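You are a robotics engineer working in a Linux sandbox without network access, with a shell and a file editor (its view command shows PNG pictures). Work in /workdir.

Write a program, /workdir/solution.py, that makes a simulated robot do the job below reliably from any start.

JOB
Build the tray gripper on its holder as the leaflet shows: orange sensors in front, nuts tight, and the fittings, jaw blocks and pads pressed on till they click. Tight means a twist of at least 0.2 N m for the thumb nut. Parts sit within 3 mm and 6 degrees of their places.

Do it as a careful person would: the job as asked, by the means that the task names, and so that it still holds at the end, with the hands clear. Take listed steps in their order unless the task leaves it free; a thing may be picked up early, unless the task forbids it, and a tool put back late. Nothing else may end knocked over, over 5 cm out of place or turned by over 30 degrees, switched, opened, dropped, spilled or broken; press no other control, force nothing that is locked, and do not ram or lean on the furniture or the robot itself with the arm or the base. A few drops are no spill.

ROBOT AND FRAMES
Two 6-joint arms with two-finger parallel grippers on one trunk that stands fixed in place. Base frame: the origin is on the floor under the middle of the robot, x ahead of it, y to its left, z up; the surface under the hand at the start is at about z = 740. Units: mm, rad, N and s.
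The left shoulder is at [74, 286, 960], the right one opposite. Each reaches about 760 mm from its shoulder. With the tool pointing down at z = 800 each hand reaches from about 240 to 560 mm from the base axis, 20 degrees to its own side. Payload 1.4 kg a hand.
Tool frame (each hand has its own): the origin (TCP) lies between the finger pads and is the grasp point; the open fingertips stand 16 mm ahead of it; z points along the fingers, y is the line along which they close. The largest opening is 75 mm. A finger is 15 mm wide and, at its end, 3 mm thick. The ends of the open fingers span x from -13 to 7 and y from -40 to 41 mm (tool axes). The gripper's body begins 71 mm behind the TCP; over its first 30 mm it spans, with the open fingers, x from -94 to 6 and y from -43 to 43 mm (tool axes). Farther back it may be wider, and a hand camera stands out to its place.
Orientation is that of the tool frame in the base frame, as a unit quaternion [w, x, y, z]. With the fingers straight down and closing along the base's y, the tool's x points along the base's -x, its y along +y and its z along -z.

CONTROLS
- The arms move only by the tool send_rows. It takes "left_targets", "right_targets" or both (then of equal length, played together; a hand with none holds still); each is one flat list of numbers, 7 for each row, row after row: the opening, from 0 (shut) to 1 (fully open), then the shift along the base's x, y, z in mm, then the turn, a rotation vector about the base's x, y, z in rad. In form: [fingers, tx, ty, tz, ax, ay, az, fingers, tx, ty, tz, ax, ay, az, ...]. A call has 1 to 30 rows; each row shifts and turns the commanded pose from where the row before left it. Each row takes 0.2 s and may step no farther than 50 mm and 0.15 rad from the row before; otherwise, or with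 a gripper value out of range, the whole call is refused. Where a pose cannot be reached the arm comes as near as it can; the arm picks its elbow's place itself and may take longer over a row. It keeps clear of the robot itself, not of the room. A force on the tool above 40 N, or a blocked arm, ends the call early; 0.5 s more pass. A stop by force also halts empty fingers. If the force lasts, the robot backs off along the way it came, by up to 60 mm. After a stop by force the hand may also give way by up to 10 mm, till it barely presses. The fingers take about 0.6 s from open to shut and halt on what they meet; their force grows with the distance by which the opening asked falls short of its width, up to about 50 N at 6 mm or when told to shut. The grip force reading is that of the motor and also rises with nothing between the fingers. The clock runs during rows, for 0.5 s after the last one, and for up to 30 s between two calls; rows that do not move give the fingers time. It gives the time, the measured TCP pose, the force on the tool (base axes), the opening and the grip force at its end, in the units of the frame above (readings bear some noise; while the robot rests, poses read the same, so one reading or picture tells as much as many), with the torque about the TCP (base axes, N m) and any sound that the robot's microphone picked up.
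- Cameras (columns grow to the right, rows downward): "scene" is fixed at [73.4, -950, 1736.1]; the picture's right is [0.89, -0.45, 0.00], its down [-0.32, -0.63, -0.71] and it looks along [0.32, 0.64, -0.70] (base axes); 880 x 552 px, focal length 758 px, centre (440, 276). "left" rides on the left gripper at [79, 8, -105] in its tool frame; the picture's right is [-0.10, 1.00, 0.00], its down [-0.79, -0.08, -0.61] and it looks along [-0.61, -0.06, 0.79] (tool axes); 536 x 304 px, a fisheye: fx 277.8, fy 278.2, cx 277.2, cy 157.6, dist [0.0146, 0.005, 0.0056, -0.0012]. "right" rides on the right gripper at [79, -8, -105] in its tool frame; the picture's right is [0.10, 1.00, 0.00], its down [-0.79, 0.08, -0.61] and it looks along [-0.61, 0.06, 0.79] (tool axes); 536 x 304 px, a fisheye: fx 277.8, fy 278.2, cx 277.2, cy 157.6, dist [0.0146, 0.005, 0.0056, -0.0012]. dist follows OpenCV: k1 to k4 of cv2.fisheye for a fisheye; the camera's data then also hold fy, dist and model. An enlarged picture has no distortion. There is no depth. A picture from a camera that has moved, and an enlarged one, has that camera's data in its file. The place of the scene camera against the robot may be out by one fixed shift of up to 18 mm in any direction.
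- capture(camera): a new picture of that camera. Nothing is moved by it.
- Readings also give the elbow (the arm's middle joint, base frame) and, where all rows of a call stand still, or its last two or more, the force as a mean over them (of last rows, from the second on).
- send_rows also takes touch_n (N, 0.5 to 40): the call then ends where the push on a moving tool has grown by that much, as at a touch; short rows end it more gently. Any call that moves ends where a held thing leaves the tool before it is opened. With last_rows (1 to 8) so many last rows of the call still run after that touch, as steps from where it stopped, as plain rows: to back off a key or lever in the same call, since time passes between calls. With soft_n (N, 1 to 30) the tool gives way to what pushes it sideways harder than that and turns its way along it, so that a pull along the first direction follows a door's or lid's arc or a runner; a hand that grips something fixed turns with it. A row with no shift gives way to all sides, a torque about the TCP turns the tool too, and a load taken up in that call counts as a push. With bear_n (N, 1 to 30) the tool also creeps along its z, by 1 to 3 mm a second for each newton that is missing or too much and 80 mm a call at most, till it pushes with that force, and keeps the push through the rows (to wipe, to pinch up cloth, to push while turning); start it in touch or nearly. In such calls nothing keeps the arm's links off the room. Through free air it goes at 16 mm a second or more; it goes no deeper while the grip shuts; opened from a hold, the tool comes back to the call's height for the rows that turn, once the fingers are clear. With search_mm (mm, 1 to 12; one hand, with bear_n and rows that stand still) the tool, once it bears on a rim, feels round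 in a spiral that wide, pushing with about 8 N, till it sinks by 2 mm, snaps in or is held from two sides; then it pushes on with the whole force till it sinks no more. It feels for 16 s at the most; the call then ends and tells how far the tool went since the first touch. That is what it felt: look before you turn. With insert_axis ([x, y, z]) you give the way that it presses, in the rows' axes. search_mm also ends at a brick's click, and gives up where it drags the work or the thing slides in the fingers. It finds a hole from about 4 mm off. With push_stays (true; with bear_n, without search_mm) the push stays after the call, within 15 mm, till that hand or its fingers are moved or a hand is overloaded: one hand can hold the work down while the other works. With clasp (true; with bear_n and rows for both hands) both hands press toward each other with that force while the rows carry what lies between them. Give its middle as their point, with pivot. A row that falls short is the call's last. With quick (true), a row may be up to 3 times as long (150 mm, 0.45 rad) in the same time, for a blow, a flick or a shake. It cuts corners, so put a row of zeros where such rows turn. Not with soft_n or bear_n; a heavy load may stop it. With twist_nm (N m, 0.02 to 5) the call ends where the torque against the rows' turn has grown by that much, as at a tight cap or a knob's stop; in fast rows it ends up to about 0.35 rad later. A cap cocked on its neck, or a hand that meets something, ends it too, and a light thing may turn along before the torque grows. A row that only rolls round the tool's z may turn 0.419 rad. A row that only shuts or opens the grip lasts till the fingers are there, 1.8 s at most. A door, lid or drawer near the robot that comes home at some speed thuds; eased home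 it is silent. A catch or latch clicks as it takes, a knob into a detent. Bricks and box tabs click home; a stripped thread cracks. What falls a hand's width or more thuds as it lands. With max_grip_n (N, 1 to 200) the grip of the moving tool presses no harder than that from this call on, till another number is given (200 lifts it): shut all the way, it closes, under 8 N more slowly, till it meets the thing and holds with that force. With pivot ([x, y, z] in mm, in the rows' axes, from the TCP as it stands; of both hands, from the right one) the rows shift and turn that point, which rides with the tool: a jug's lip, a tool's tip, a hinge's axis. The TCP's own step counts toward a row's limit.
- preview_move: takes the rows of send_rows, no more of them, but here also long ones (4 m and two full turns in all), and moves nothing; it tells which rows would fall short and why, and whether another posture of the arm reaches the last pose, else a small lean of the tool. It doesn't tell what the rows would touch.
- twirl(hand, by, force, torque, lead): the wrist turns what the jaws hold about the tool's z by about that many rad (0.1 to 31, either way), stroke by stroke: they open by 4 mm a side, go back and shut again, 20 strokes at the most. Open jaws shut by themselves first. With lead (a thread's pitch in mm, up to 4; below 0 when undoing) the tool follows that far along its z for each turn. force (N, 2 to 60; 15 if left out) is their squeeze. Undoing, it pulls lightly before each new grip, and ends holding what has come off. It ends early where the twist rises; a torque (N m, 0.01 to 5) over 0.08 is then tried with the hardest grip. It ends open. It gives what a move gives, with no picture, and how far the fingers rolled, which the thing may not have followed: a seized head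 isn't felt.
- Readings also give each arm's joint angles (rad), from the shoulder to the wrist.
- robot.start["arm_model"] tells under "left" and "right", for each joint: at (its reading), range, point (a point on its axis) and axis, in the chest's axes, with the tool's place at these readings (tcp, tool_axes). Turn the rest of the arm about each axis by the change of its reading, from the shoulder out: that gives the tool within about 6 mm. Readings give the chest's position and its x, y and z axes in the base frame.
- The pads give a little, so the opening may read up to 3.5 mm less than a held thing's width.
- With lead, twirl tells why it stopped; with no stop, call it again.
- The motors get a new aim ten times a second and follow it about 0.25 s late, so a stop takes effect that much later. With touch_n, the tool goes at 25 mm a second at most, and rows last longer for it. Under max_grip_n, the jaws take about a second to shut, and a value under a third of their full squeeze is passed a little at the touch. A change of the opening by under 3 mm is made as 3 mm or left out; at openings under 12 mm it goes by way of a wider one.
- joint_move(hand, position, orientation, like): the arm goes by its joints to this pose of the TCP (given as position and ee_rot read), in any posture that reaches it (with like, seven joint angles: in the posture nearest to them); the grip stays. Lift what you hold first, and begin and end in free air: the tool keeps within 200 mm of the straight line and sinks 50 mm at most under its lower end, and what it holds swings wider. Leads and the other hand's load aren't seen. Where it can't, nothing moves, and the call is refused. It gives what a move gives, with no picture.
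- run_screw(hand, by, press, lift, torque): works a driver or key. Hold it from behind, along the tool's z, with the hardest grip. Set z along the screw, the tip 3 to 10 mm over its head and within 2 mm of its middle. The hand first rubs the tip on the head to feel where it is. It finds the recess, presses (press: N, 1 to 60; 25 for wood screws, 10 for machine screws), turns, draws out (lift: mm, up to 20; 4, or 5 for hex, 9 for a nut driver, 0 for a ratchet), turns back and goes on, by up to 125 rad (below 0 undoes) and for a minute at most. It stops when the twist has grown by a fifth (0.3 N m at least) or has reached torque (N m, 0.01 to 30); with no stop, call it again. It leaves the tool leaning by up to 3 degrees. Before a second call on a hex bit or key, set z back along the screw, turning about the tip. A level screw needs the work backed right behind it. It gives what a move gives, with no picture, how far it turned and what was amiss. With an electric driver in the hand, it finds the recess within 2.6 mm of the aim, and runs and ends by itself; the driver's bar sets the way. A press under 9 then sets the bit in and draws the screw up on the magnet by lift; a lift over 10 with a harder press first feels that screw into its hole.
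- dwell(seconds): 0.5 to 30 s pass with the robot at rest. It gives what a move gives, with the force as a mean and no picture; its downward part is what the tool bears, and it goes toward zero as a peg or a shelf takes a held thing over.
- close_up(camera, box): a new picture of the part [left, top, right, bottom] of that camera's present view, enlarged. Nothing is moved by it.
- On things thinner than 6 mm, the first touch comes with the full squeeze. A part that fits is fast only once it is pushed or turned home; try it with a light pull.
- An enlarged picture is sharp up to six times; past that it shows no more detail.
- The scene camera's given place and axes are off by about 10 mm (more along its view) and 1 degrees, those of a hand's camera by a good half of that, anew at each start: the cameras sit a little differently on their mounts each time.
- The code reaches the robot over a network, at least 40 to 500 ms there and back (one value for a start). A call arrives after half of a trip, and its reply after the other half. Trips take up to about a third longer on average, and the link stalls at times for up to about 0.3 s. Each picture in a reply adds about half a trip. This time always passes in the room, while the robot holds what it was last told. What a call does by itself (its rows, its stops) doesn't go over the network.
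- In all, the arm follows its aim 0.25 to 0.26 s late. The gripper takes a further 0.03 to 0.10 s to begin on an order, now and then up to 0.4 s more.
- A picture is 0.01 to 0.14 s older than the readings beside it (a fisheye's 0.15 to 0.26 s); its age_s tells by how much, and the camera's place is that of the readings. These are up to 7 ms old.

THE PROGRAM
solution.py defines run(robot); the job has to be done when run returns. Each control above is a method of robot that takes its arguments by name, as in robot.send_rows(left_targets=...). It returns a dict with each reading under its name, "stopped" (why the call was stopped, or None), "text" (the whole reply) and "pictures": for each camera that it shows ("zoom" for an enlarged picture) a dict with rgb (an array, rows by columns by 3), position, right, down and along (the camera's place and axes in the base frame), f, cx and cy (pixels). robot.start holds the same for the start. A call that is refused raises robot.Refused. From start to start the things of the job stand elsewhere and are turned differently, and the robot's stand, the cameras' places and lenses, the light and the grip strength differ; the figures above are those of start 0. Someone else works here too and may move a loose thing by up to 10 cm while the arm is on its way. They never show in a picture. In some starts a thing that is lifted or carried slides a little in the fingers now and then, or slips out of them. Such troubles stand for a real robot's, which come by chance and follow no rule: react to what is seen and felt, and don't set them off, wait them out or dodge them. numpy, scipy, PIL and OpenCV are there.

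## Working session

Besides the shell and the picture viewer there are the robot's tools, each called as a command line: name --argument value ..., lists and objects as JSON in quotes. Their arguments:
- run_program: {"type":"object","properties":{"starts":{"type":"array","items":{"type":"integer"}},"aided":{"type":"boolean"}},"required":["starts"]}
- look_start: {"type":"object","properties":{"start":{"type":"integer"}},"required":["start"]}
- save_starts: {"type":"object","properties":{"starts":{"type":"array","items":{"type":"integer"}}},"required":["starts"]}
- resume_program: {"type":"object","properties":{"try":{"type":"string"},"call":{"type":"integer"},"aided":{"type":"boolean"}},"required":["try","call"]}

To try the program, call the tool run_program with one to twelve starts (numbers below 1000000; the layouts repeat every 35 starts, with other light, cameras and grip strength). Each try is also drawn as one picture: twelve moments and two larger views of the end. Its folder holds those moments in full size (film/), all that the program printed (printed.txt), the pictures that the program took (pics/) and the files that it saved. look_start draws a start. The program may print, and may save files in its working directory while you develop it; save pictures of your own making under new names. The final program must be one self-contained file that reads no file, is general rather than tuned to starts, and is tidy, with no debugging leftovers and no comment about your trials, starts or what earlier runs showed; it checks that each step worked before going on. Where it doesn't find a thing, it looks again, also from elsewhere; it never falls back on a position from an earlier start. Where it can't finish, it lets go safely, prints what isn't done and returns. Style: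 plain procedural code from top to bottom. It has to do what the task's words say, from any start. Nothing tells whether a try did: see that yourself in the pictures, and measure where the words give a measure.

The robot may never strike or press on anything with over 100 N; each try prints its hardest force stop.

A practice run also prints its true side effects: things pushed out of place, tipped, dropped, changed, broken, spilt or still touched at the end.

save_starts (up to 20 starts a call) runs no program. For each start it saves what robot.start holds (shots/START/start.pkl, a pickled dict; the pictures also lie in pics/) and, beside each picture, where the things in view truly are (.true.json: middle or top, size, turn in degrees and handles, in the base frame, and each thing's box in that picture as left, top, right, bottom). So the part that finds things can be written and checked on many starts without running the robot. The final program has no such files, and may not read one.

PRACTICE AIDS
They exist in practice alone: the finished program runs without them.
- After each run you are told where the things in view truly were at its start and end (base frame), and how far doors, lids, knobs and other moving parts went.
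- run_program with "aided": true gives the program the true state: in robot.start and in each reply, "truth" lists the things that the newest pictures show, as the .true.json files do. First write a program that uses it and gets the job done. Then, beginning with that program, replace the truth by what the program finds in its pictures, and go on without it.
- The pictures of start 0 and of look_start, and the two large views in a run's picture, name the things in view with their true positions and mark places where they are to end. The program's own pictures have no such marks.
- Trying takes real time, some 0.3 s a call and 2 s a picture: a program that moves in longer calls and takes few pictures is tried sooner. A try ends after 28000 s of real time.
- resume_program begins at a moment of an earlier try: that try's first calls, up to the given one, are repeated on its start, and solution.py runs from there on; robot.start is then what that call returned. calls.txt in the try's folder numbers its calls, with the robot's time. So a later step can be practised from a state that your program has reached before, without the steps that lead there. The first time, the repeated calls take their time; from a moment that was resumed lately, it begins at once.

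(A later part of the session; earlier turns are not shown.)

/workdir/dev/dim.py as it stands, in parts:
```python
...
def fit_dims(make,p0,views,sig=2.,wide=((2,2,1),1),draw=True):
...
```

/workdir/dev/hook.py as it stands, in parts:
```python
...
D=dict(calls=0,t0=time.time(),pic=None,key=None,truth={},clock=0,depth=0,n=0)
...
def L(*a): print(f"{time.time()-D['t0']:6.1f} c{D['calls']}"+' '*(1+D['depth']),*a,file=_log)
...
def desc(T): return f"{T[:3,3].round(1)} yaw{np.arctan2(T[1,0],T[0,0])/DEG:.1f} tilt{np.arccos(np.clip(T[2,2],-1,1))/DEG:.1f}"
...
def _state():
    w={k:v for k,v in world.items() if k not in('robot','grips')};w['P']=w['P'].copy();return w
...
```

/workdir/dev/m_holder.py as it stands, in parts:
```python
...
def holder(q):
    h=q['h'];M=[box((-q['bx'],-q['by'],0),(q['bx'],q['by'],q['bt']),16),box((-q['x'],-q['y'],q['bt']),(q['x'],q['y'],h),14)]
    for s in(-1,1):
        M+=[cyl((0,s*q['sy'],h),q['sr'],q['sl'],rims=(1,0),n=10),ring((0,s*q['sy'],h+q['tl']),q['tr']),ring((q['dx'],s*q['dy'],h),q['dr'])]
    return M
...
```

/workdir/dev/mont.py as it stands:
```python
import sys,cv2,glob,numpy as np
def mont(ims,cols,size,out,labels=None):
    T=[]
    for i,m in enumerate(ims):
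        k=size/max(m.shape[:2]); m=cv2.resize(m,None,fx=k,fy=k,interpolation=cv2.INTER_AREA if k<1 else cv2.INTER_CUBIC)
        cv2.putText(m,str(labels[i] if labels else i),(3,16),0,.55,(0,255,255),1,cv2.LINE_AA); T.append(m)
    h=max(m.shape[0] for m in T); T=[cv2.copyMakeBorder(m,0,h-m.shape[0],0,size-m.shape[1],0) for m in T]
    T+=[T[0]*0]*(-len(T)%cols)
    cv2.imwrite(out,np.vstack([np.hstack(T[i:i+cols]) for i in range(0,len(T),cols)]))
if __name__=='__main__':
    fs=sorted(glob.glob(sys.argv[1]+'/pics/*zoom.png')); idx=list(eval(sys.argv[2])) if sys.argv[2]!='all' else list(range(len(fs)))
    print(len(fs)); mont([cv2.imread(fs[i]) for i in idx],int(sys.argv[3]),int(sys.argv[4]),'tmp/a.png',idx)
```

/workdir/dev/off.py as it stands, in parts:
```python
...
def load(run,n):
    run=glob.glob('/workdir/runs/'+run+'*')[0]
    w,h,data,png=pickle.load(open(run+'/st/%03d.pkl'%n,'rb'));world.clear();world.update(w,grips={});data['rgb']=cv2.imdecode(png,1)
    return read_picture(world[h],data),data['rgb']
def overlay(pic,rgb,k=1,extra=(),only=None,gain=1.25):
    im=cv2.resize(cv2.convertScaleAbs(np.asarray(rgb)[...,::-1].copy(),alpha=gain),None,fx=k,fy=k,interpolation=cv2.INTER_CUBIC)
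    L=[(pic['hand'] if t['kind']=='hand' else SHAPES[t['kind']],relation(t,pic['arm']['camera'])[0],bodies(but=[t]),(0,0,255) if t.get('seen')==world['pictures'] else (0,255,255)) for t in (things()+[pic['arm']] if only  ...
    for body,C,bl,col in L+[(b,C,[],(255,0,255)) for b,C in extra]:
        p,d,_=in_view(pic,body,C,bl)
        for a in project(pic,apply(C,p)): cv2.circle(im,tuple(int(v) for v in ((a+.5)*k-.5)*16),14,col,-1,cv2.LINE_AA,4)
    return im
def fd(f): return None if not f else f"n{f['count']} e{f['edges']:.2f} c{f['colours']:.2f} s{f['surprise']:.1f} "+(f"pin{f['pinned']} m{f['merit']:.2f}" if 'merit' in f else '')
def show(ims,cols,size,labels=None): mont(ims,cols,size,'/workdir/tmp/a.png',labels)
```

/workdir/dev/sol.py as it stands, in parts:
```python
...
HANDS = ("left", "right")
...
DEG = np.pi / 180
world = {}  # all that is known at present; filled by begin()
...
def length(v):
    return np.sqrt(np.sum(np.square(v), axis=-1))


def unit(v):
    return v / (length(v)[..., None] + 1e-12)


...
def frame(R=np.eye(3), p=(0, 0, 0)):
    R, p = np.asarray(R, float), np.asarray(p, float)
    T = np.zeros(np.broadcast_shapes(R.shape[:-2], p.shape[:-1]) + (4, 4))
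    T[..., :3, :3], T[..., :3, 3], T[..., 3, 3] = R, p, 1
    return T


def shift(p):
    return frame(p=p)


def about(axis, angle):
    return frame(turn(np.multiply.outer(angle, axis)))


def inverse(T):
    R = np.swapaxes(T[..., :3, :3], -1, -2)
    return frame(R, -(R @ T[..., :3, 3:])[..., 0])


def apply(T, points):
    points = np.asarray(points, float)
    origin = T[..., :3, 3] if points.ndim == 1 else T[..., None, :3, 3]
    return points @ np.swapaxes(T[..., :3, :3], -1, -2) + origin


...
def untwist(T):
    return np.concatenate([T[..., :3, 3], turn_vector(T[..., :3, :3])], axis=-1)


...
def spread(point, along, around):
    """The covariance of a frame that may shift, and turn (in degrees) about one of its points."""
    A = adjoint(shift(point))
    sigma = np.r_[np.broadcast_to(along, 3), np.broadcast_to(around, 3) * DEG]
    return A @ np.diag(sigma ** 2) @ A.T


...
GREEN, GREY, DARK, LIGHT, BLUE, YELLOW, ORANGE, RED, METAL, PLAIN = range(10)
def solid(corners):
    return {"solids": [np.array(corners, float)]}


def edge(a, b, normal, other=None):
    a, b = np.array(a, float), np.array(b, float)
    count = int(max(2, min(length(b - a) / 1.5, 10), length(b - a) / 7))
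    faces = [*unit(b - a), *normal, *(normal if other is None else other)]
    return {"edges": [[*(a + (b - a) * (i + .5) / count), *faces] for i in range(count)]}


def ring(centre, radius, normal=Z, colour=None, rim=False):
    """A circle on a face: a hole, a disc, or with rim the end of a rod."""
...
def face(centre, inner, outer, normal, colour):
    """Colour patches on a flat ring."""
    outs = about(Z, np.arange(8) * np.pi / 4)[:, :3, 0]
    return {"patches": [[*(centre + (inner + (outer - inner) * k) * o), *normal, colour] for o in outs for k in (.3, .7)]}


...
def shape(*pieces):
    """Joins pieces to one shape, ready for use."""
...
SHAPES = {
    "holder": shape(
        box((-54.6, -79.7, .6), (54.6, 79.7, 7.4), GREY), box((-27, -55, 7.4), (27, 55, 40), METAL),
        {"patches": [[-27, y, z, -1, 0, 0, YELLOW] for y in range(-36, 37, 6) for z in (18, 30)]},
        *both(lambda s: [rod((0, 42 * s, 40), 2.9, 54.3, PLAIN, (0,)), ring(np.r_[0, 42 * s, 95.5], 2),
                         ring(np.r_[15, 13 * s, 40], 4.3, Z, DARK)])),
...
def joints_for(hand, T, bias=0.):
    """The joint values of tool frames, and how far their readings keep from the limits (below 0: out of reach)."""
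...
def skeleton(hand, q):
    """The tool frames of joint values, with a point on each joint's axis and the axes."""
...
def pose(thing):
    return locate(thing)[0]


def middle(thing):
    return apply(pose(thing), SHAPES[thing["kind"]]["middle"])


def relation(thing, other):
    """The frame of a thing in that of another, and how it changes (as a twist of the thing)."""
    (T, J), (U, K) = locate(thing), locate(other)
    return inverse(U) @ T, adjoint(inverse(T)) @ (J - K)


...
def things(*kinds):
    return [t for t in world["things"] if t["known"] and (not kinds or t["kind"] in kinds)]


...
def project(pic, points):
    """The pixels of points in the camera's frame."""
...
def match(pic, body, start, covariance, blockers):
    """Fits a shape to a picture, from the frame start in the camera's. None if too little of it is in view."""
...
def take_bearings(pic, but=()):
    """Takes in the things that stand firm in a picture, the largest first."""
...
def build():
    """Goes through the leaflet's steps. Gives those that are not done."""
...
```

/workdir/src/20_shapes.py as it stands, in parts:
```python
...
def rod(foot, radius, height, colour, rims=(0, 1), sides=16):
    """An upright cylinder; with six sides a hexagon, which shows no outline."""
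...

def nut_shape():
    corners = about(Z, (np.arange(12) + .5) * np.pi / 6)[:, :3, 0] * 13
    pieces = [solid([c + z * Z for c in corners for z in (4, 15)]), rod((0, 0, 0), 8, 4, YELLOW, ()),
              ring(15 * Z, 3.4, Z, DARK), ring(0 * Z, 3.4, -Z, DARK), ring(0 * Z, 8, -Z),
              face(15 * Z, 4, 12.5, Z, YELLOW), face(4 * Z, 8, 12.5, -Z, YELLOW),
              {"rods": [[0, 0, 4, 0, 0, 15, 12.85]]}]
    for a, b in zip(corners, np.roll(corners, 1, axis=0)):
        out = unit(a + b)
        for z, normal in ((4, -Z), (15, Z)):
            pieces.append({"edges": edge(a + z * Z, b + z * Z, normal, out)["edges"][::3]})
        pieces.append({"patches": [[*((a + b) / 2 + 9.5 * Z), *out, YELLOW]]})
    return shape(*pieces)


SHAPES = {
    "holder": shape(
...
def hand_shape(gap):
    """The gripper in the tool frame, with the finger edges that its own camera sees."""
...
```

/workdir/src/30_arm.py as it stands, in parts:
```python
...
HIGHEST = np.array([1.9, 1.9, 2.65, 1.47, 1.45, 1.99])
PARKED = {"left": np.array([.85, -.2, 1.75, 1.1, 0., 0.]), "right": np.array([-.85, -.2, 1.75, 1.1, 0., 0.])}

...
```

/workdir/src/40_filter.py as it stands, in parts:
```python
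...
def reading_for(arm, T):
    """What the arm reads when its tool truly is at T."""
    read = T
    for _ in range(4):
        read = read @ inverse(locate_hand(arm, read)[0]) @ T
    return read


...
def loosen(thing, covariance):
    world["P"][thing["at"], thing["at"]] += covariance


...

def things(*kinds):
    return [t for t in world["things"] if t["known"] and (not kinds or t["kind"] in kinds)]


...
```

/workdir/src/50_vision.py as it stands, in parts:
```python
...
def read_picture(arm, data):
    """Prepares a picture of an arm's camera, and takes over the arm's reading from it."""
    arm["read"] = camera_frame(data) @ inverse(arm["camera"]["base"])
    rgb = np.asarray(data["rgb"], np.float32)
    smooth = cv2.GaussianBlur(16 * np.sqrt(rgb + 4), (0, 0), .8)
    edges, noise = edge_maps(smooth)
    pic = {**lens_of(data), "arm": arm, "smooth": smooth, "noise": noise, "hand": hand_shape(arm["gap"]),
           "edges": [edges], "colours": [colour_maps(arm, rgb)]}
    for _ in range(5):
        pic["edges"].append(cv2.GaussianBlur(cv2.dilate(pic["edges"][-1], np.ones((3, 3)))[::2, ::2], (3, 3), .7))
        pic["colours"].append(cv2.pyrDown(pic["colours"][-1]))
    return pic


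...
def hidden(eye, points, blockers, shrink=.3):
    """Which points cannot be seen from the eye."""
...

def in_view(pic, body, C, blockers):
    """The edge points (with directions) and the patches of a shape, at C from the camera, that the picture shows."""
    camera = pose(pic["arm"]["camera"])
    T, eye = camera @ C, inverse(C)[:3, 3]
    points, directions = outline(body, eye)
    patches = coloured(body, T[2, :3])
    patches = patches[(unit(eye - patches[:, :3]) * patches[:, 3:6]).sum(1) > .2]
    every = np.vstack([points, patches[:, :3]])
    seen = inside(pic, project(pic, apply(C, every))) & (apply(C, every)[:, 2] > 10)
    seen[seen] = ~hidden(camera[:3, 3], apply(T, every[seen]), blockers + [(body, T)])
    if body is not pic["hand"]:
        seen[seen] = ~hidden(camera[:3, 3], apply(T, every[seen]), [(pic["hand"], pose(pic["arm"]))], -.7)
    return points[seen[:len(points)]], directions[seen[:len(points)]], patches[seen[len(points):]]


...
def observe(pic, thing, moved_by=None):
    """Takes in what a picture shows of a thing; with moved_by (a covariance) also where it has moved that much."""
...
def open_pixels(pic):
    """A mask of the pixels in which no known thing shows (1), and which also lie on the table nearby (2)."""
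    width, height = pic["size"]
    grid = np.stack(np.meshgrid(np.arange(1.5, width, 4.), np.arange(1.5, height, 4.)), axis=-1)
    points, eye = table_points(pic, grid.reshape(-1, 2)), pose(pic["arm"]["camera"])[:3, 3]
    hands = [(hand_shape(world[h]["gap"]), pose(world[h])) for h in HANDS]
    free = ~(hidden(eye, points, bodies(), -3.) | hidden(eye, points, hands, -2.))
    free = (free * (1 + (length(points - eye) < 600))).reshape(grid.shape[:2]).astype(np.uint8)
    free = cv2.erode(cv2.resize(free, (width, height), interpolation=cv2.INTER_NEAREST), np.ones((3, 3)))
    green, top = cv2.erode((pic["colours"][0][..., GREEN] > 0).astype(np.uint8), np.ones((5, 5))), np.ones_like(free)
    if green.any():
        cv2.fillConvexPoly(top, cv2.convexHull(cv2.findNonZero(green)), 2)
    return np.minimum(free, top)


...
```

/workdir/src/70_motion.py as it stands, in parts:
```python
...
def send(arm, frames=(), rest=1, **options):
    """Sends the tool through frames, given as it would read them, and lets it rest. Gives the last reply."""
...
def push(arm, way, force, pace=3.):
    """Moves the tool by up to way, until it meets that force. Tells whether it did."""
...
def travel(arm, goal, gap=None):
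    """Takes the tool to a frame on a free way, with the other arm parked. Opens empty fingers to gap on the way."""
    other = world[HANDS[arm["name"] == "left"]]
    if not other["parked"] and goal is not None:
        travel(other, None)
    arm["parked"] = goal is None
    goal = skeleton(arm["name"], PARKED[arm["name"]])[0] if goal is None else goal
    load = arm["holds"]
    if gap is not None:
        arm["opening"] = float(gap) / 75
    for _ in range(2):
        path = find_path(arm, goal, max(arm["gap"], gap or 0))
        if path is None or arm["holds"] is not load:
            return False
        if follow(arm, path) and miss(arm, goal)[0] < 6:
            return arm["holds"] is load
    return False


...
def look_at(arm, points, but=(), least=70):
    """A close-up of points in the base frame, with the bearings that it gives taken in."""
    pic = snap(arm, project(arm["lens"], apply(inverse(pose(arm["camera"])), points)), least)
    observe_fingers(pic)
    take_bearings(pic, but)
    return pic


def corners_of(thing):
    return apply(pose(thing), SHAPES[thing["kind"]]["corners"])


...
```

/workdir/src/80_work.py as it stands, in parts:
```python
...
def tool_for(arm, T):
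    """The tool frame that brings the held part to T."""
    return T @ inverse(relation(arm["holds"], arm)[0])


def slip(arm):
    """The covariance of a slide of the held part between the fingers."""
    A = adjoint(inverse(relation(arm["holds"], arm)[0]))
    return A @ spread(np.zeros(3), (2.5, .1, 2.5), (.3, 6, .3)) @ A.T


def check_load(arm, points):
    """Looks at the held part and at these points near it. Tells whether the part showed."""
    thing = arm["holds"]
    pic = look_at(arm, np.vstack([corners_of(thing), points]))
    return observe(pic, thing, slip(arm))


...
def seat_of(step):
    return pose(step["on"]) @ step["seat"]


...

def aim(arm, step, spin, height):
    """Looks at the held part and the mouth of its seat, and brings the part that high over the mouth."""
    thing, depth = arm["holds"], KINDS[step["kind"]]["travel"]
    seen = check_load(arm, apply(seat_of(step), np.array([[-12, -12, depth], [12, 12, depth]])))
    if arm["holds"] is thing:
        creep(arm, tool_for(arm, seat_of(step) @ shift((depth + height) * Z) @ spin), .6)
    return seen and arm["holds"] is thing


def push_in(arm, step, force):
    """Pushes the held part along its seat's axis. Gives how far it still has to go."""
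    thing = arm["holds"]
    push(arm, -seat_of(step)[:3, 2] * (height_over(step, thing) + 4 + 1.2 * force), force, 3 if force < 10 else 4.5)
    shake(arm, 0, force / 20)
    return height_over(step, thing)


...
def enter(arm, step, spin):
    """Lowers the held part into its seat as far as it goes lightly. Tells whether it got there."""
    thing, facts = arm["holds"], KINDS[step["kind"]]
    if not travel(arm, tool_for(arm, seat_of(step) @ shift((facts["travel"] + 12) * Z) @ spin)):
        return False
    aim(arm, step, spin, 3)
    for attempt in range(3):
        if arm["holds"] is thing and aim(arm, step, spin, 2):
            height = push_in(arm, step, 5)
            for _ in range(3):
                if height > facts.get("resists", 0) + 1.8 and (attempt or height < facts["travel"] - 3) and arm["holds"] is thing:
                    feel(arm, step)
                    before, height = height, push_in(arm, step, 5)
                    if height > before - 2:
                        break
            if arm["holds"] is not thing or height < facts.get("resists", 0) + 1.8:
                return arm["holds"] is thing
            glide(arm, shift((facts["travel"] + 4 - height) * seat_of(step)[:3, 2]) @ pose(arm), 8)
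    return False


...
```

View /workdir/tmp/a.png

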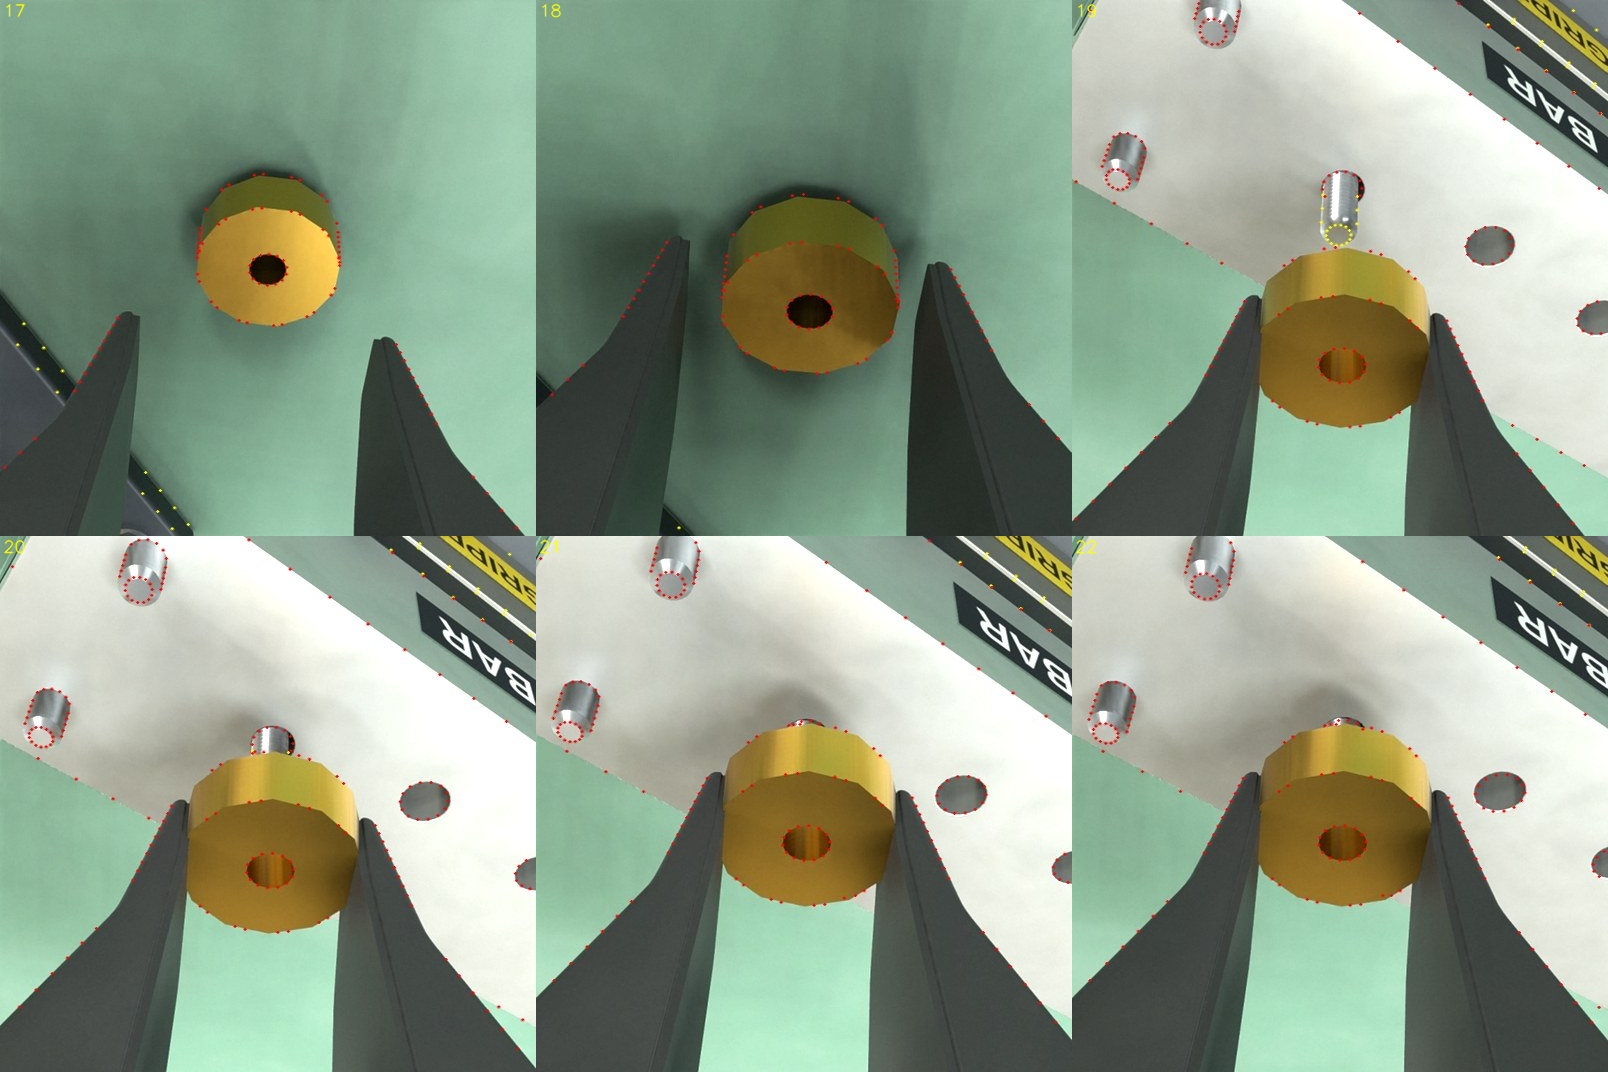

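```bash
cd /workdir && python3 - <<'E'
import json,glob
seen={}
for f in glob.glob('shots/*/pics/*.true.json')+glob.glob('shots/*/*.true.json'):
    d=json.load(open(f))
    d=d if isinstance(d,list) else d.get('things',d)
    for t in d:
        seen.setdefault(t['name'],set()).add(tuple(t.get('size',())))
for k,v in seen.items(): print(k,sorted(v)[:5])
print(d[0])
E
cat > dev/x.py <<'E'
from off import *
ims=[]
for n in (18,19,21):
    pic,rgb=load('010',n);take_bearings(pic);t=min(things('nut'),key=lambda t:length(middle(t)-pose(pic['arm'])[:3,3]))
    C=relation(t,pic['arm']['camera'])[0];ex=[]
    for a in (0,5,10,15,20,25):
        f=match(pic,SHAPES['nut'],C@about(Z,a*DEG),spread(SHAPES['nut']['middle'],2,1),[]);print(n,a,fd(f),(pose(pic['arm']['camera'])@f['C'])[:3,3]-pose(t)[:3,3],untwist(inverse(C)@f['C'])[3:]/DEG)
        ex.append(f)
    for f in (ex[0],ex[3]):
        im=overlay(pic,rgb,3,[(SHAPES['nut'],f['C'])],[]);c=(project(pic,apply(f['C'],SHAPES['nut']['middle']))*3).astype(int)
        ims.append(im[c[1]-330:c[1]+330,c[0]-330:c[0]+330])
show(ims,3,530)
E
cd dev && python3 x.py
```

```text
adapter plate [(110.0, 52.0, 10.0)]
gripper head [(180.0, 52.0, 41.0)]
dowel pin [(8.0, 8.0, 31.0)]
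finger plate [(4.0, 64.0, 110.0)]
lock pin [(14.0, 14.0, 41.0)]
tray sensor [(16.0, 14.0, 47.0)]
rubber buffer [(16.0, 16.0, 33.0)]
thumb nut [(26.0, 26.0, 15.0)]
air fitting [(17.0, 15.0, 34.0)]
jaw block [(24.0, 116.0, 32.0)]
finger pad [(16.0, 74.0, 19.0)]
{'name': 'adapter plate', 'centre': [484.0, 504.0, 745.0], 'size': [110.0, 52.0, 10.0], 'yaw': -47.0, 'tilt': 0, 'foot_top_z': [740.0, 750.0], 'box': [406, 99, 470, 162]}
18 0 n62 e0.81 c0.85 s0.5  [ 0.31  0.84 -0.68] [0.47 0.5  0.04]
18 5 n62 e0.77 c0.85 s0.5  [ 0.37  1.01 -1.06] [-0.09 -0.03  4.62]
18 10 n62 e0.73 c0.85 s2.0  [ 0.51  1.27 -1.37] [-0.15  0.02  8.69]
18 15 n62 e0.87 c0.84 s0.9  [ 0.37  1.   -1.17] [-0.25 -0.24 14.26]
18 20 n60 e0.82 c0.84 s2.1  [ 0.42  1.02 -1.17] [ 0.06 -0.25 21.49]
18 25 n62 e0.81 c0.84 s0.8  [ 0.47  1.12 -1.07] [ 0.26  0.24 25.59]
19 0 n38 e0.87 c0.84 s2.2  [ 1.96  1.47 -1.75] [ 0.11  0.03 -0.86]
19 5 n39 e0.87 c0.84 s2.5  [ 2.34  1.7  -2.2 ] [ 0.05 -0.12  5.52]
19 10 n39 e0.82 c0.84 s2.2  [ 1.95  1.4  -1.7 ] [-0.1   0.01 10.92]
19 15 n38 e0.74 c0.84 s2.1  [ 1.83  1.22 -1.45] [-0.41 -0.23 15.91]
19 20 n37 e0.86 c0.84 s1.0  [ 1.56  1.11 -1.1 ] [-0.24 -0.44 19.85]
19 25 n38 e0.66 c0.84 s1.1  [ 1.4   1.1  -1.14] [ 0.19  0.28 24.61]
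21 0 n38 e0.89 c0.84 s0.7  [ 0.64  0.49 -0.82] [-0.02 -0.17 -0.77]
21 5 n38 e0.97 c0.84 s0.4  [ 0.77  0.53 -0.98] [-0.22 -0.15  5.09]
21 10 n38 e0.82 c0.84 s1.0  [ 0.55  0.37 -0.66] [-0.24 -0.15 11.04]
21 15 n38 e0.71 c0.84 s0.5  [-0.06 -0.09  0.05] [-0.36  0.11 15.69]
21 20 n37 e0.97 c0.84 s0.2  [0.08 0.05 0.01] [-0.3  -0.52 19.89]
21 25 n39 e0.69 c0.84 s0.3  [-0.18 -0.04  0.09] [ 0.08  0.22 24.49]
```

View /workdir/tmp/a.png

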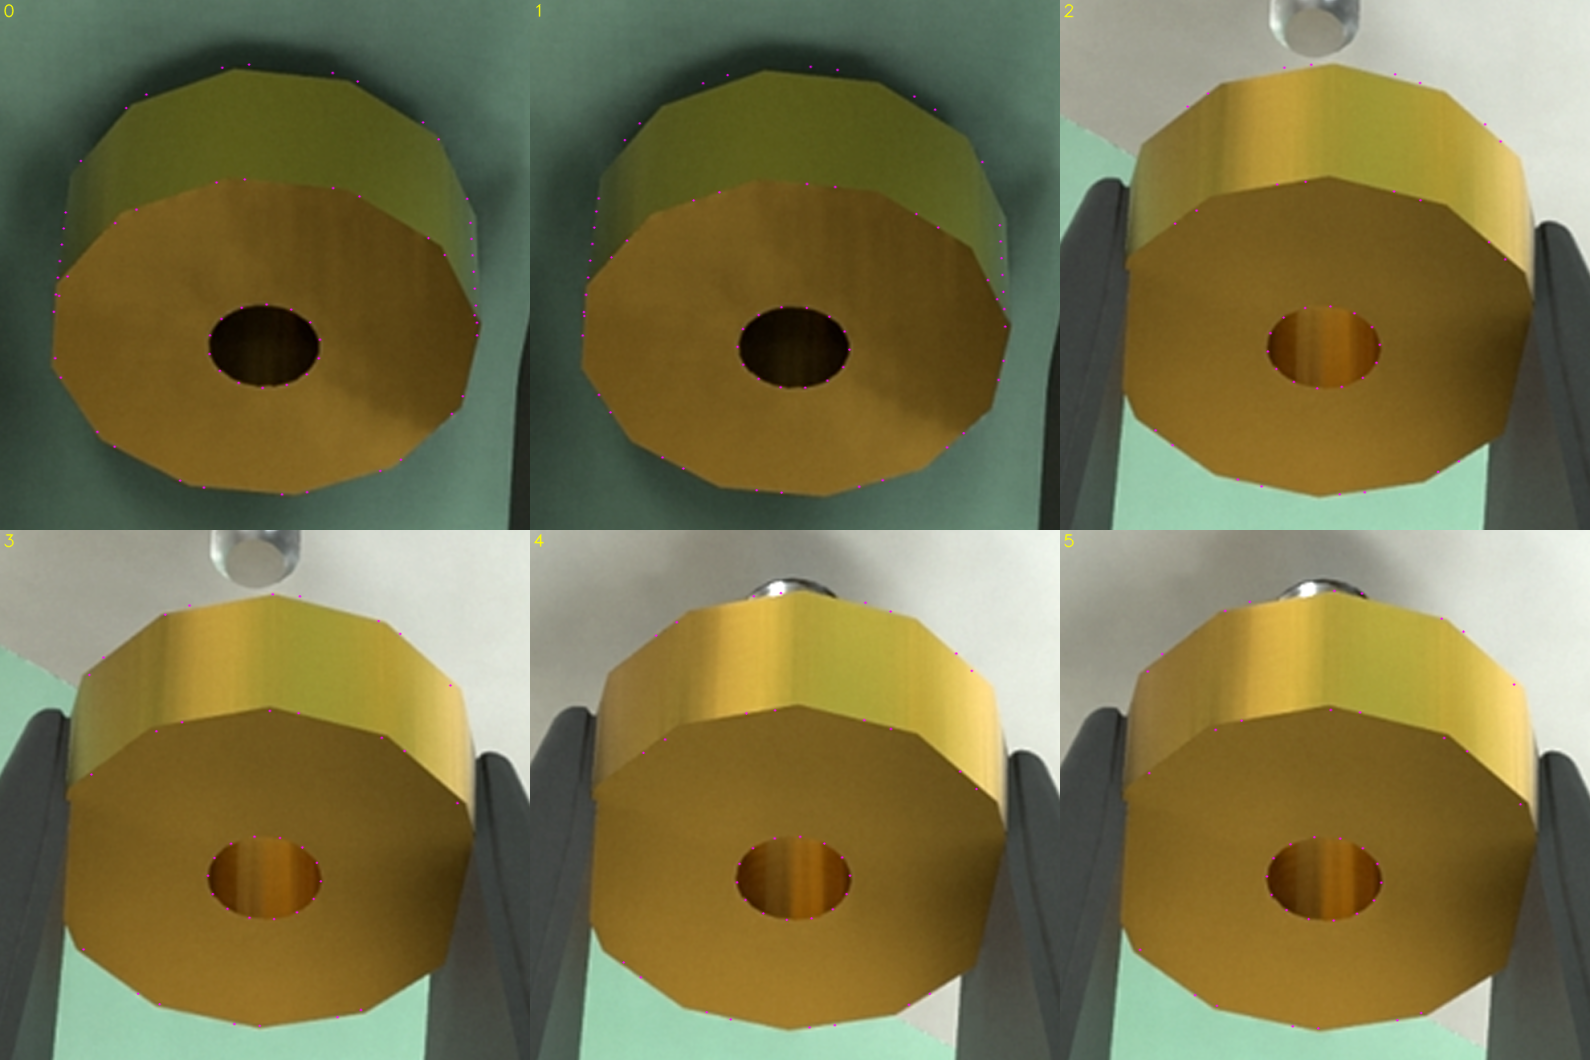

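```bash
cd /workdir && ls runs; grep -h -B3 "fit nut\|settle pic nut" runs/0{07,08,09,10}*/log.txt | grep -E "PIC|nut" | cut -c1-150 | head -60
```

```text
002_start0
003_start0
004_start0
005_start0
005_start5
006_start12
006_start15
006_start3
007_start0
007_start9
008_start0
009_start0
010_start0
  13.6 c4   PIC 4 r zoom f1374
  13.9 c4   > settle pic nut pic
  16.3 c5   PIC 5 r zoom f1581
  16.5 c5   > settle pic nut pic
  13.1 c4   PIC 4 r zoom f1085
  13.4 c4   > settle pic nut pic
  15.9 c5   PIC 5 r zoom f1291
  16.2 c5   > settle pic nut pic
   9.7 c4   PIC 4 r zoom f1373
   9.9 c4   > settle pic nut pic
  11.8 c5   PIC 5 r zoom f1585
  12.0 c5   > settle pic nut pic
  44.9 c22    PIC 17 r zoom f981
  45.0 c22       fit nut  n44 e0.68 c0.80 s5.1 [0.1 2.4 0.5] 0.5deg
  47.7 c24    PIC 18 r zoom f994
  47.7 c24       fit nut  n30 e0.77 c0.92 s1.2 [-0.2  0.4  0.4] 0.2deg
 291.1 c104   PIC 38 l zoom f807
 291.2 c104      fit nut  n14 e0.71 c1.00 s0.7 [-0.  -0.3  0.2] 0.0deg
 304.6 c106   PIC 39 l zoom f807
 304.6 c106      fit nut  n16 e0.88 c1.00 s0.3 [ 0.1  0.1 -0.2] 0.1deg
 311.7 c110   PIC 40 l zoom f831
 311.8 c110      fit nut  n49 e0.67 c0.79 s0.3 [-0.  -0.1  0.2] 0.1deg
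  12.3 c4   PIC 4 r zoom f1374
  12.6 c4   > settle pic nut pic
  14.6 c5   PIC 5 r zoom f1581
  14.8 c5   > settle pic nut pic
  50.0 c22    PIC 17 r zoom f983
  50.0 c22       fit nut  n44 e0.66 c0.80 s2.4 [0.5 1.5 0.6] 0.3deg
  53.4 c24    PIC 18 r zoom f994
  53.4 c24       fit nut  n30 e0.70 c0.82 s0.4 [ 0.1 -0.   0.3] 0.0deg
 190.4 c85     PIC 32 l zoom f774
 190.5 c85        fit nut  n13 e0.62 c0.67 s0.5 [ 0.2 -0.2 -0.1] 0.1deg
 195.8 c88     PIC 33 l zoom f787
 195.9 c88        fit nut  n14 e0.71 c1.00 s1.5 [ 0.  -0.5  0.2] 0.1deg
 210.4 c95     PIC 34 l zoom f906
 210.5 c95        fit nut  n53 e0.53 c0.77 s0.9 [ 0.1  0.1 -0.3] 0.3deg
 267.2 c120        fit nut  n56 e0.73 c0.83 s2.2 [-0.3 -0.6  0.6] 0.2deg
 271.6 c123        fit nut  n64 e0.73 c0.84 s0.5 [-0.1 -0.2  0.1] 0.2deg
 283.6 c130        fit nut  n62 e0.48 c0.46 s1.9 [ 0.3 -0.6  0.4] 0.3deg
 294.3 c133    PIC 43 r zoom f982
 294.4 c133       fit nut  n62 e0.77 c0.83 s16.5 [-1.4  3.3  0.5] 0.8deg
 294.4 c133       fit nut wide n60 e0.87 c0.83 s1.3 [-1.6  3.7 -0.1] 2.5deg
 298.2 c136    PIC 44 r zoom f1000
 298.3 c136       fit nut  n62 e0.85 c0.84 s1.6 [-0.6  0.3  0.1] 0.7deg
 308.2 c140   PIC 45 r zoom f1001
 308.3 c140      fit nut  n38 e0.84 c0.84 s2.6 [-0.3  0.1 -1. ] 0.4deg
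 308.3 c140      fit nut wide n38 e0.84 c0.84 s1.3 [-0.4  0.3 -1.3] 0.4deg
 314.1 c143   PIC 46 r zoom f1000
 314.2 c143      fit nut  n38 e0.89 c0.80 s1.2 [-0.3  0.3 -0.8] 0.1deg
 321.8 c147   PIC 47 r zoom f1000
 321.9 c147      fit nut  n38 e0.87 c0.80 s0.8 [-0.3  0.3 -0.6] 0.1deg
 130.2 c27        fit nut  n13 e0.31 c1.00 s1.1 [-0.1 -0.3  0.3] 0.1deg
 134.4 c30     PIC 7 l zoom f787
 134.5 c30        fit nut  n14 e0.71 c1.00 s1.0 [ 0.1 -0.2  0.2] 0.0deg
 145.8 c36     PIC 8 l zoom f850
 145.9 c36        fit nut  n32 e0.56 c0.80 s0.9 [ 0.1 -0.2  0.3] 0.1deg
 197.4 c61        fit nut  n54 e0.72 c0.83 s4.2 [-0.3 -0.9  0.7] 0.2deg
 237.4 c72        fit nut  n42 e0.64 c0.78 s0.5 [-0.2 -0.1  0.1] 0.4deg
 237.4 c72        fit nut  n42 e0.69 c0.83 s0.6 [-0.1 -0.1  0.2] 0.1deg
 245.4 c75    PIC 17 r zoom f980
```

```bash
cd /workdir && cat > dev/x.py <<'E'
from dim import *
def make(p):
    zl,rh=p
    corners = about(Z, (np.arange(12) + .5) * np.pi / 6)[:, :3, 0] * 13
    pieces = [solid([c + z * Z for c in corners for z in (zl, 15)]),ring(15 * Z, rh, Z, DARK),face(15 * Z, 4, 12.5, Z, YELLOW)]
    for a, b in zip(corners, np.roll(corners, 1, axis=0)):
        out = unit(a + b)
        for z, normal in ((zl, -Z), (15, Z)):
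            pieces.append(edge(a + z * Z, b + z * Z, normal, out))
    return shape(*pieces)
import dim
def idx(run,n):
    pic,_=load(run,n);L=things('nut');return int(np.argmin([length(middle(t)-pose(pic['arm'])[:3,3]) for t in L]))
V=[(r,n,'nut',idx(r,n)) for r,n in (('010',17),('010',18),('010',19),('010',21),('009',43),('009',44),('009',45),('009',47))]
for v in V: fit_dims(make,[4.5,3.4],[v],wide=((2,2,2),(1,1,9)),draw=False)
fit_dims(make,[4.5,3.4],V,wide=((2,2,2),(1,1,9)))
E
cd dev && python3 x.py
```

```text
dims [4.91 3.24] +- [0.18 0.05] res [np.float64(0.06)]
dims [4.91 3.26] +- [0.12 0.05] res [np.float64(0.08)]
dims [4.91 3.31] +- [0.17 0.05] res [np.float64(0.09)]
dims [4.78 3.31] +- [0.18 0.05] res [np.float64(0.12)]
dims [5.01 3.27] +- [0.29 0.05] res [np.float64(0.09)]
dims [4.87 3.3 ] +- [0.16 0.04] res [np.float64(0.09)]
dims [4.79 3.31] +- [0.23 0.05] res [np.float64(0.11)]
dims [4.8 3.3] +- [0.22 0.05] res [np.float64(0.11)]
dims [4.88 3.29] +- [0.06 0.02] res [np.float64(0.08), np.float64(0.1), np.float64(0.1), np.float64(0.11), np.float64(0.11), np.float64(0.09), np.float64(0.09), np.float64(0.08)]
```

```bash
cd /workdir && cat > dev/x.py <<'E'
from off import *
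for x,y,z,az,tau in ((254,409,1010,-60,40),(290,400,1000,-60,40),(280,420,1000,-58,38),(300,430,990,-58,38),(270,400,990,-55,38)):
    h=np.array([np.cos(az*DEG),np.sin(az*DEG),0]);t=tau*DEG;zz=np.sin(t)*h-np.cos(t)*Z;xx=-np.cos(t)*h-np.sin(t)*Z
    T=frame(np.c_[xx,np.cross(zz,xx),zz],(x,y,z));print(joints_for('left',T),apply(T,(79,8,-105)),skeleton('left',joints_for('left',T)[0])[1][2])
E
cd dev && python3 x.py
```

```text
(array([ 0.83, -0.08,  1.59,  1.64, -0.66,  1.96]), np.float64(-0.16517486445907958)) [ 196.92  523.86 1039.65] [  59.89  299.88 1223.23]
(array([ 0.7 , -0.03,  1.58,  1.5 , -0.68,  1.8 ]), np.float64(-0.02771098900922686)) [ 232.92  514.86 1029.65] [  69.07  307.68 1223.88]
(array([ 0.77, -0.02,  1.56,  1.52, -0.65,  1.83]), np.float64(-0.049396560526971944)) [ 219.54  531.85 1034.1 ] [  71.08  310.69 1223.96]
(array([ 0.74,  0.06,  1.52,  1.46, -0.65,  1.8 ]), np.float64(0.00590513398315573)) [ 239.54  541.85 1024.1 ] [  86.06  323.96 1223.55]
(array([ 0.74, -0.13,  1.7 ,  1.43, -0.66,  1.73]), np.float64(0.04134791173636909)) [ 203.77  508.54 1024.1 ] [  49.85  290.76 1221.84]
```

```bash
cd /workdir && cat > dev/x.py <<'E'
from off import *
pic,rgb=load('010',19);arm=world['left']
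for q in ([.72,-.05,1.68,1.28,-.68,1.62],[.75,-.1,1.7,1.3,-.7,1.6],[.8,-.1,1.7,1.3,-.75,1.55]):
    T=skeleton('left',np.array(q))[0];C=T@arm['camera']['base']
    P=np.array([[431,-50,820],[531,-50,820],[431,150,820],[531,150,820],[431,225,950],[531,-125,950]])
    print(T[:3,3],C[:3,3],project(arm['lens'],apply(inverse(C),P)).round().tolist(),length(P-C[:3,3]).round(),project(arm['lens'],apply(inverse(arm['camera']['base']),np.array([[6,37,16],[6,-37,16]]))).round().tolist())
E
cd dev && python3 x.py
```

```text
[301.16 417.57 977.98] [ 226.44  520.17 1010.23] [[200.0, 142.0], [239.0, 146.0], [241.0, 107.0], [289.0, 116.0], [273.0, 177.0], [229.0, 203.0]] [635. 674. 464. 516. 364. 716.] [[348.0, 120.0], [206.0, 131.0]]
[291.3  414.72 985.98] [ 211.62  514.32 1015.68] [[195.0, 134.0], [233.0, 138.0], [239.0, 99.0], [285.0, 109.0], [271.0, 168.0], [222.0, 195.0]] [636. 677. 468. 523. 369. 718.] [[348.0, 120.0], [206.0, 131.0]]
[289.25 419.22 989.85] [ 200.82  513.04 1012.89] [[177.0, 119.0], [215.0, 125.0], [225.0, 87.0], [270.0, 99.0], [255.0, 157.0], [202.0, 181.0]] [638. 681. 471. 527. 374. 721.] [[348.0, 120.0], [206.0, 131.0]]
```

```bash
cd /workdir && cat > dev/x.py <<'E'
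from off import *
pic,rgb=load('010',19);arm=world['left']
for x,y,z,az,tau in ((290,400,1040,-52,52),(300,400,1050,-50,52),(290,410,1060,-48,52),(290,400,1060,-45,54)):
    h=np.array([np.cos(az*DEG),np.sin(az*DEG),0]);t=tau*DEG;zz=np.sin(t)*h-np.cos(t)*Z;xx=-np.cos(t)*h-np.sin(t)*Z
    T=frame(np.c_[xx,np.cross(zz,xx),zz],(x,y,z));print(joints_for('left',T));C=T@arm['camera']['base']
    P=np.array([[431,-50,820],[531,-50,820],[431,150,820],[531,150,820],[431,225,950],[531,-125,950]])
    print(T[:3,3],C[:3,3],project(arm['lens'],apply(inverse(C),P)).round().tolist(),length(P-C[:3,3]).round())
E
cd dev && python3 x.py
```

```text
(array([ 0.83, -0.03,  1.51,  1.64, -0.89,  1.84]), np.float64(-0.17277554689224828))
[ 290.  400. 1040.] [ 215.31  507.54 1042.64] [[207.0, 64.0], [246.0, 68.0], [251.0, 24.0], [299.0, 35.0], [284.0, 87.0], [235.0, 126.0]] [638. 678. 473. 526. 367. 713.]
(array([ 0.8 , -0.04,  1.46,  1.61, -0.9 ,  1.74]), np.float64(-0.14013012719944085))
[ 300.  400. 1050.] [ 221.6   504.87 1052.64] [[195.0, 59.0], [235.0, 64.0], [239.0, 18.0], [287.0, 30.0], [272.0, 80.0], [224.0, 122.0]] [637. 677. 473. 525. 364. 709.]
(array([ 0.86, -0.04,  1.42,  1.68, -0.9 ,  1.78]), np.float64(-0.20841043549003602))
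[ 290.  410. 1060.] [ 207.99  512.07 1062.64] [[190.0, 57.0], [229.0, 62.0], [235.0, 17.0], [281.0, 29.0], [267.0, 76.0], [217.0, 120.0]] [652. 692. 490. 543. 381. 723.]
(array([ 0.86, -0.1 ,  1.5 ,  1.61, -0.94,  1.69]), np.float64(-0.13569968371038166))
[ 290.  400. 1060.] [ 202.75  497.65 1058.08] [[180.0, 48.0], [219.0, 53.0], [228.0, 7.0], [274.0, 20.0], [262.0, 68.0], [206.0, 112.0]] [639. 681. 479. 534. 372. 712.]
```

```bash
cd /workdir && cat > dev/x.py <<'E'
from off import *
pic,rgb=load('010',19);arm=world['left']
P=np.array([[431,-50,820],[531,-50,820],[431,150,820],[531,150,820],[431,225,900],[531,-125,950],[431,-125,950]])
r=np.random.default_rng(0);q=np.round(r.uniform([.4,-.4,1.2,.8,-1.1,1.],[1.1,.4,2.1,1.3,-.5,1.8],(300000,6))*20)/20
T=skeleton('left',q)[0];C=T@arm['camera']['base'];px=project(arm['lens'],apply(inverse(C),P))
ok=(px[...,1]<115).all(1)&(px[...,1]>20).all(1)&(px[...,0]>90).all(1)&(px[...,0]<450).all(1)&(T[:,1,3]>390)&(T[:,0,3]<310)
el=np.arctan2(C[:,2,3]-820,length(C[:,:2,3]-[480,50]))/DEG;d=length(C[:,:3,3]-[480,50,820])
s=np.where(ok,el-d/40,-99)
for i in np.argsort(-s)[:6]: print(q[i],T[i,:3,3].round(),C[i,:3,3].round(),el[i].round(),d[i].round(),px[i].round().tolist())
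E
cd dev && python3 x.py
```

```text
[ 0.9  -0.2   1.75  1.3  -0.9   1.2 ] [ 276.  403. 1014.] [ 161.  466. 1019.] 21.0 561.0 [[136.0, 41.0], [171.0, 57.0], [204.0, 22.0], [240.0, 47.0], [230.0, 65.0], [141.0, 111.0], [105.0, 102.0]]
[ 0.95 -0.35  1.85  1.25 -0.9   1.15] [ 259.  397. 1017.] [ 140.  451. 1020.] 21.0 562.0 [[120.0, 43.0], [155.0, 57.0], [191.0, 22.0], [226.0, 45.0], [222.0, 65.0], [127.0, 114.0], [91.0, 107.0]]
[ 0.8  -0.05  1.7   1.2  -0.85  1.  ] [303. 406. 991.] [ 188.  466. 1006.] 20.0 542.0 [[132.0, 38.0], [165.0, 60.0], [199.0, 29.0], [234.0, 60.0], [217.0, 77.0], [127.0, 111.0], [91.0, 95.0]]
[ 0.8  -0.05  1.7   1.25 -0.85  1.05] [297. 400. 991.] [ 184.  465. 1007.] 20.0 543.0 [[143.0, 42.0], [177.0, 64.0], [212.0, 33.0], [246.0, 65.0], [229.0, 82.0], [138.0, 114.0], [103.0, 98.0]]
[ 0.8  -0.05  1.7   1.3  -0.9   1.15] [296. 392. 996.] [ 187.  463. 1004.] 20.0 539.0 [[159.0, 37.0], [194.0, 57.0], [227.0, 26.0], [263.0, 56.0], [247.0, 74.0], [157.0, 109.0], [121.0, 95.0]]
[ 0.95 -0.25  1.85  1.25 -0.9   1.15] [262. 401. 999.] [ 143.  455. 1004.] 19.0 558.0 [[127.0, 39.0], [161.0, 57.0], [199.0, 27.0], [232.0, 53.0], [224.0, 75.0], [128.0, 110.0], [93.0, 100.0]]
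```

```bash
cd /workdir && python3 - <<'E'
import re
def sub(f,a,b,n=1):
    s=open(f).read();assert s.count(a)>=1,(f,a);open(f,'w').write(s.replace(a,b) if n==0 else s.replace(a,b,n))
sub('src/30_arm.py','''PARKED = {"left": np.array([.85, -.2, 1.75, 1.1, 0., 0.]), "right": np.array([-.85, -.2, 1.75, 1.1, 0., 0.])}''',
'''
# An idle arm waits here, out of the way, with its camera on the holder.
PARKED = {"left": np.array([.82, -.15, 1.72, 1.28, -.87, 1.2]), "right": np.array([-.82, -.15, 1.72, 1.28, .87, -1.2])}''')
s=open('src/20_shapes.py').read()
a=s.index('def nut_shape');b=s.index('SHAPES = {')
s=s[:a]+'''def nut_shape():
    corners = about(Z, (np.arange(12) + .5) * np.pi / 6)[:, :3, 0] * 13
    pieces = [solid([c + z * Z for c in corners for z in (4.9, 15)]), rod((0, 0, 0), 8, 4.9, YELLOW, (0,)),
              ring(15 * Z, 3.3), ring(0 * Z, 3.3, -Z), face(15 * Z, 4, 12.5, Z, YELLOW), face(4.9 * Z, 8, 12.5, -Z, YELLOW),
              {"rods": [[0, 0, 4.9, 0, 0, 15, 12.85]]}]
    for a, b in zip(corners, np.roll(corners, 1, axis=0)):
        out = unit(a + b)
        pieces += [edge(a + z * Z, b + z * Z, normal, out) for z, normal in ((4.9, -Z), (15, Z))]
        pieces.append({"patches": [[*((a + b) / 2 + 10 * Z), *out, YELLOW]]})
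    return shape(*pieces)


'''+s[b:]
open('src/20_shapes.py','w').write(s)
sub('src/50_vision.py','''"noise": noise, "hand": hand_shape(arm["gap"]),
           "edges"''','''"noise": noise, "hand": hand_shape(arm["gap"]),
           "other hand": hand_shape(other_arm(arm)["gap"]), "edges"''')
sub('src/50_vision.py','''        seen[seen] = ~hidden(camera[:3, 3], apply(T, every[seen]), [(pic["hand"], pose(pic["arm"]))], -.7)''',
'''        seen[seen] = ~hidden(camera[:3, 3], apply(T, every[seen]), hands_in(pic), -.7)''')
sub('src/50_vision.py','''def in_view(pic''','''def hands_in(pic):
    return [(pic["hand"], pose(pic["arm"])), (pic["other hand"], pose(other_arm(pic["arm"])))]


def in_view(pic''')
sub('src/50_vision.py','''    hands = [(hand_shape(world[h]["gap"]), pose(world[h])) for h in HANDS]
''','')
sub('src/50_vision.py','hidden(eye, points, hands, -2.)','hidden(eye, points, hands_in(pic), -2.)')
sub('src/40_filter.py','''def things(*kinds):''','''def other_arm(arm):
    return world[HANDS[arm["name"] == "left"]]


def things(*kinds):''')
sub('src/70_motion.py','''    other = world[HANDS[arm["name"] == "left"]]
''','''    other = other_arm(arm)
''')
sub('src/80_work.py','''def check_load(arm, points):
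    """Looks at the held part and at these points near it. Tells whether the part showed."""
    thing = arm["holds"]
    pic = look_at(arm, np.vstack([corners_of(thing), points]))
    return observe(pic, thing, slip(arm))
''','''def check_load(arm, points, viewer=None):
    """Looks at the held part and at these points near it. Tells whether the part showed."""
    thing = arm["holds"]
    pic = look_at(viewer or arm, np.vstack([corners_of(thing), points]), least=45 if viewer else 70)
    loosen(thing, slip(arm) / 150)
    return observe(pic, thing, slip(arm))
''')
sub('src/80_work.py','''def aim(arm, step, spin, height):''','''def aim(arm, step, spin, height, twice=False):''')
sub('src/80_work.py','''    seen = check_load(arm, apply(seat_of(step), np.array([[-12, -12, depth], [12, 12, depth]])))
''','''    mouth = apply(seat_of(step), np.array([[-12, -12, depth], [12, 12, depth]]))
    seen = check_load(arm, mouth)
    if twice and arm["holds"] is thing:
        seen |= check_load(arm, mouth, other_arm(arm))
''')
sub('src/80_work.py','''    aim(arm, step, spin, 3)
''','''    aim(arm, step, spin, 3, True)
''')
E
cat > dev/e1.py <<'E'
_inst=install
def install(arm,step,spin):
    if step['kind']!='nut': return _inst(arm,step,spin)
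    t=arm['holds'];o=other_arm(arm);rel=lambda:L('REL',desc(inverse(seat_of(step))@pose(t)),'tool',desc(pose(arm)),joints_for(arm['name'],arm['read'])[0])
    spin=spin@about(Z,60*DEG)
    travel(arm,tool_for(arm,seat_of(step)@shift(25*Z)@spin));aim(arm,step,spin,3,True);aim(arm,step,spin,2,True);push_in(arm,step,4);rel();check_load(arm,middle(t),o);rel()
    L('SNAPNUT',D['keycall']);world['x_spin']=spin;world['x_arm']=arm['name'];pickle.dump(_state(),open(f"/workdir/snaps/{D['key']}.pkl",'wb'))
    S=seat_of(step);G=inverse(S)@pose(arm)
    fr=lambda a,dz:reading_for(arm,S@shift(dz*Z)@about(Z,a)@G)
    send(arm,[fr(0,-2),fr(0,-4)]);rel()
    off=arm['read']@inverse(fr(0,-4))
    for k in range(3):
        send(arm,[off@fr(-.14*(6*k+i),-4-.03*(6*k+i)) for i in range(1,7)]);rel();check_load(arm,middle(t),o);rel()
    r=push(arm,14*Z,5,2);L('pull',r);rel();check_load(arm,middle(t),o);rel()
    return True
def main():
    world['steps']=world['steps'][:5];build()
E
python3 build.py dev/hook.py dev/e1.py && sed -n 126,131p runs/010_start0/calls.txt; head -3 runs/010_start0/calls.txt
```

```text
1831 lines
126 217.4 s send_rows
127 218.6 s send_rows
128 220.3 s send_rows
129 220.5 s close_up
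130 226.3 s send_rows
131 230.6 s send_rows
1 5.2 s send_rows
2 7.0 s send_rows
3 7.2 s capture
```

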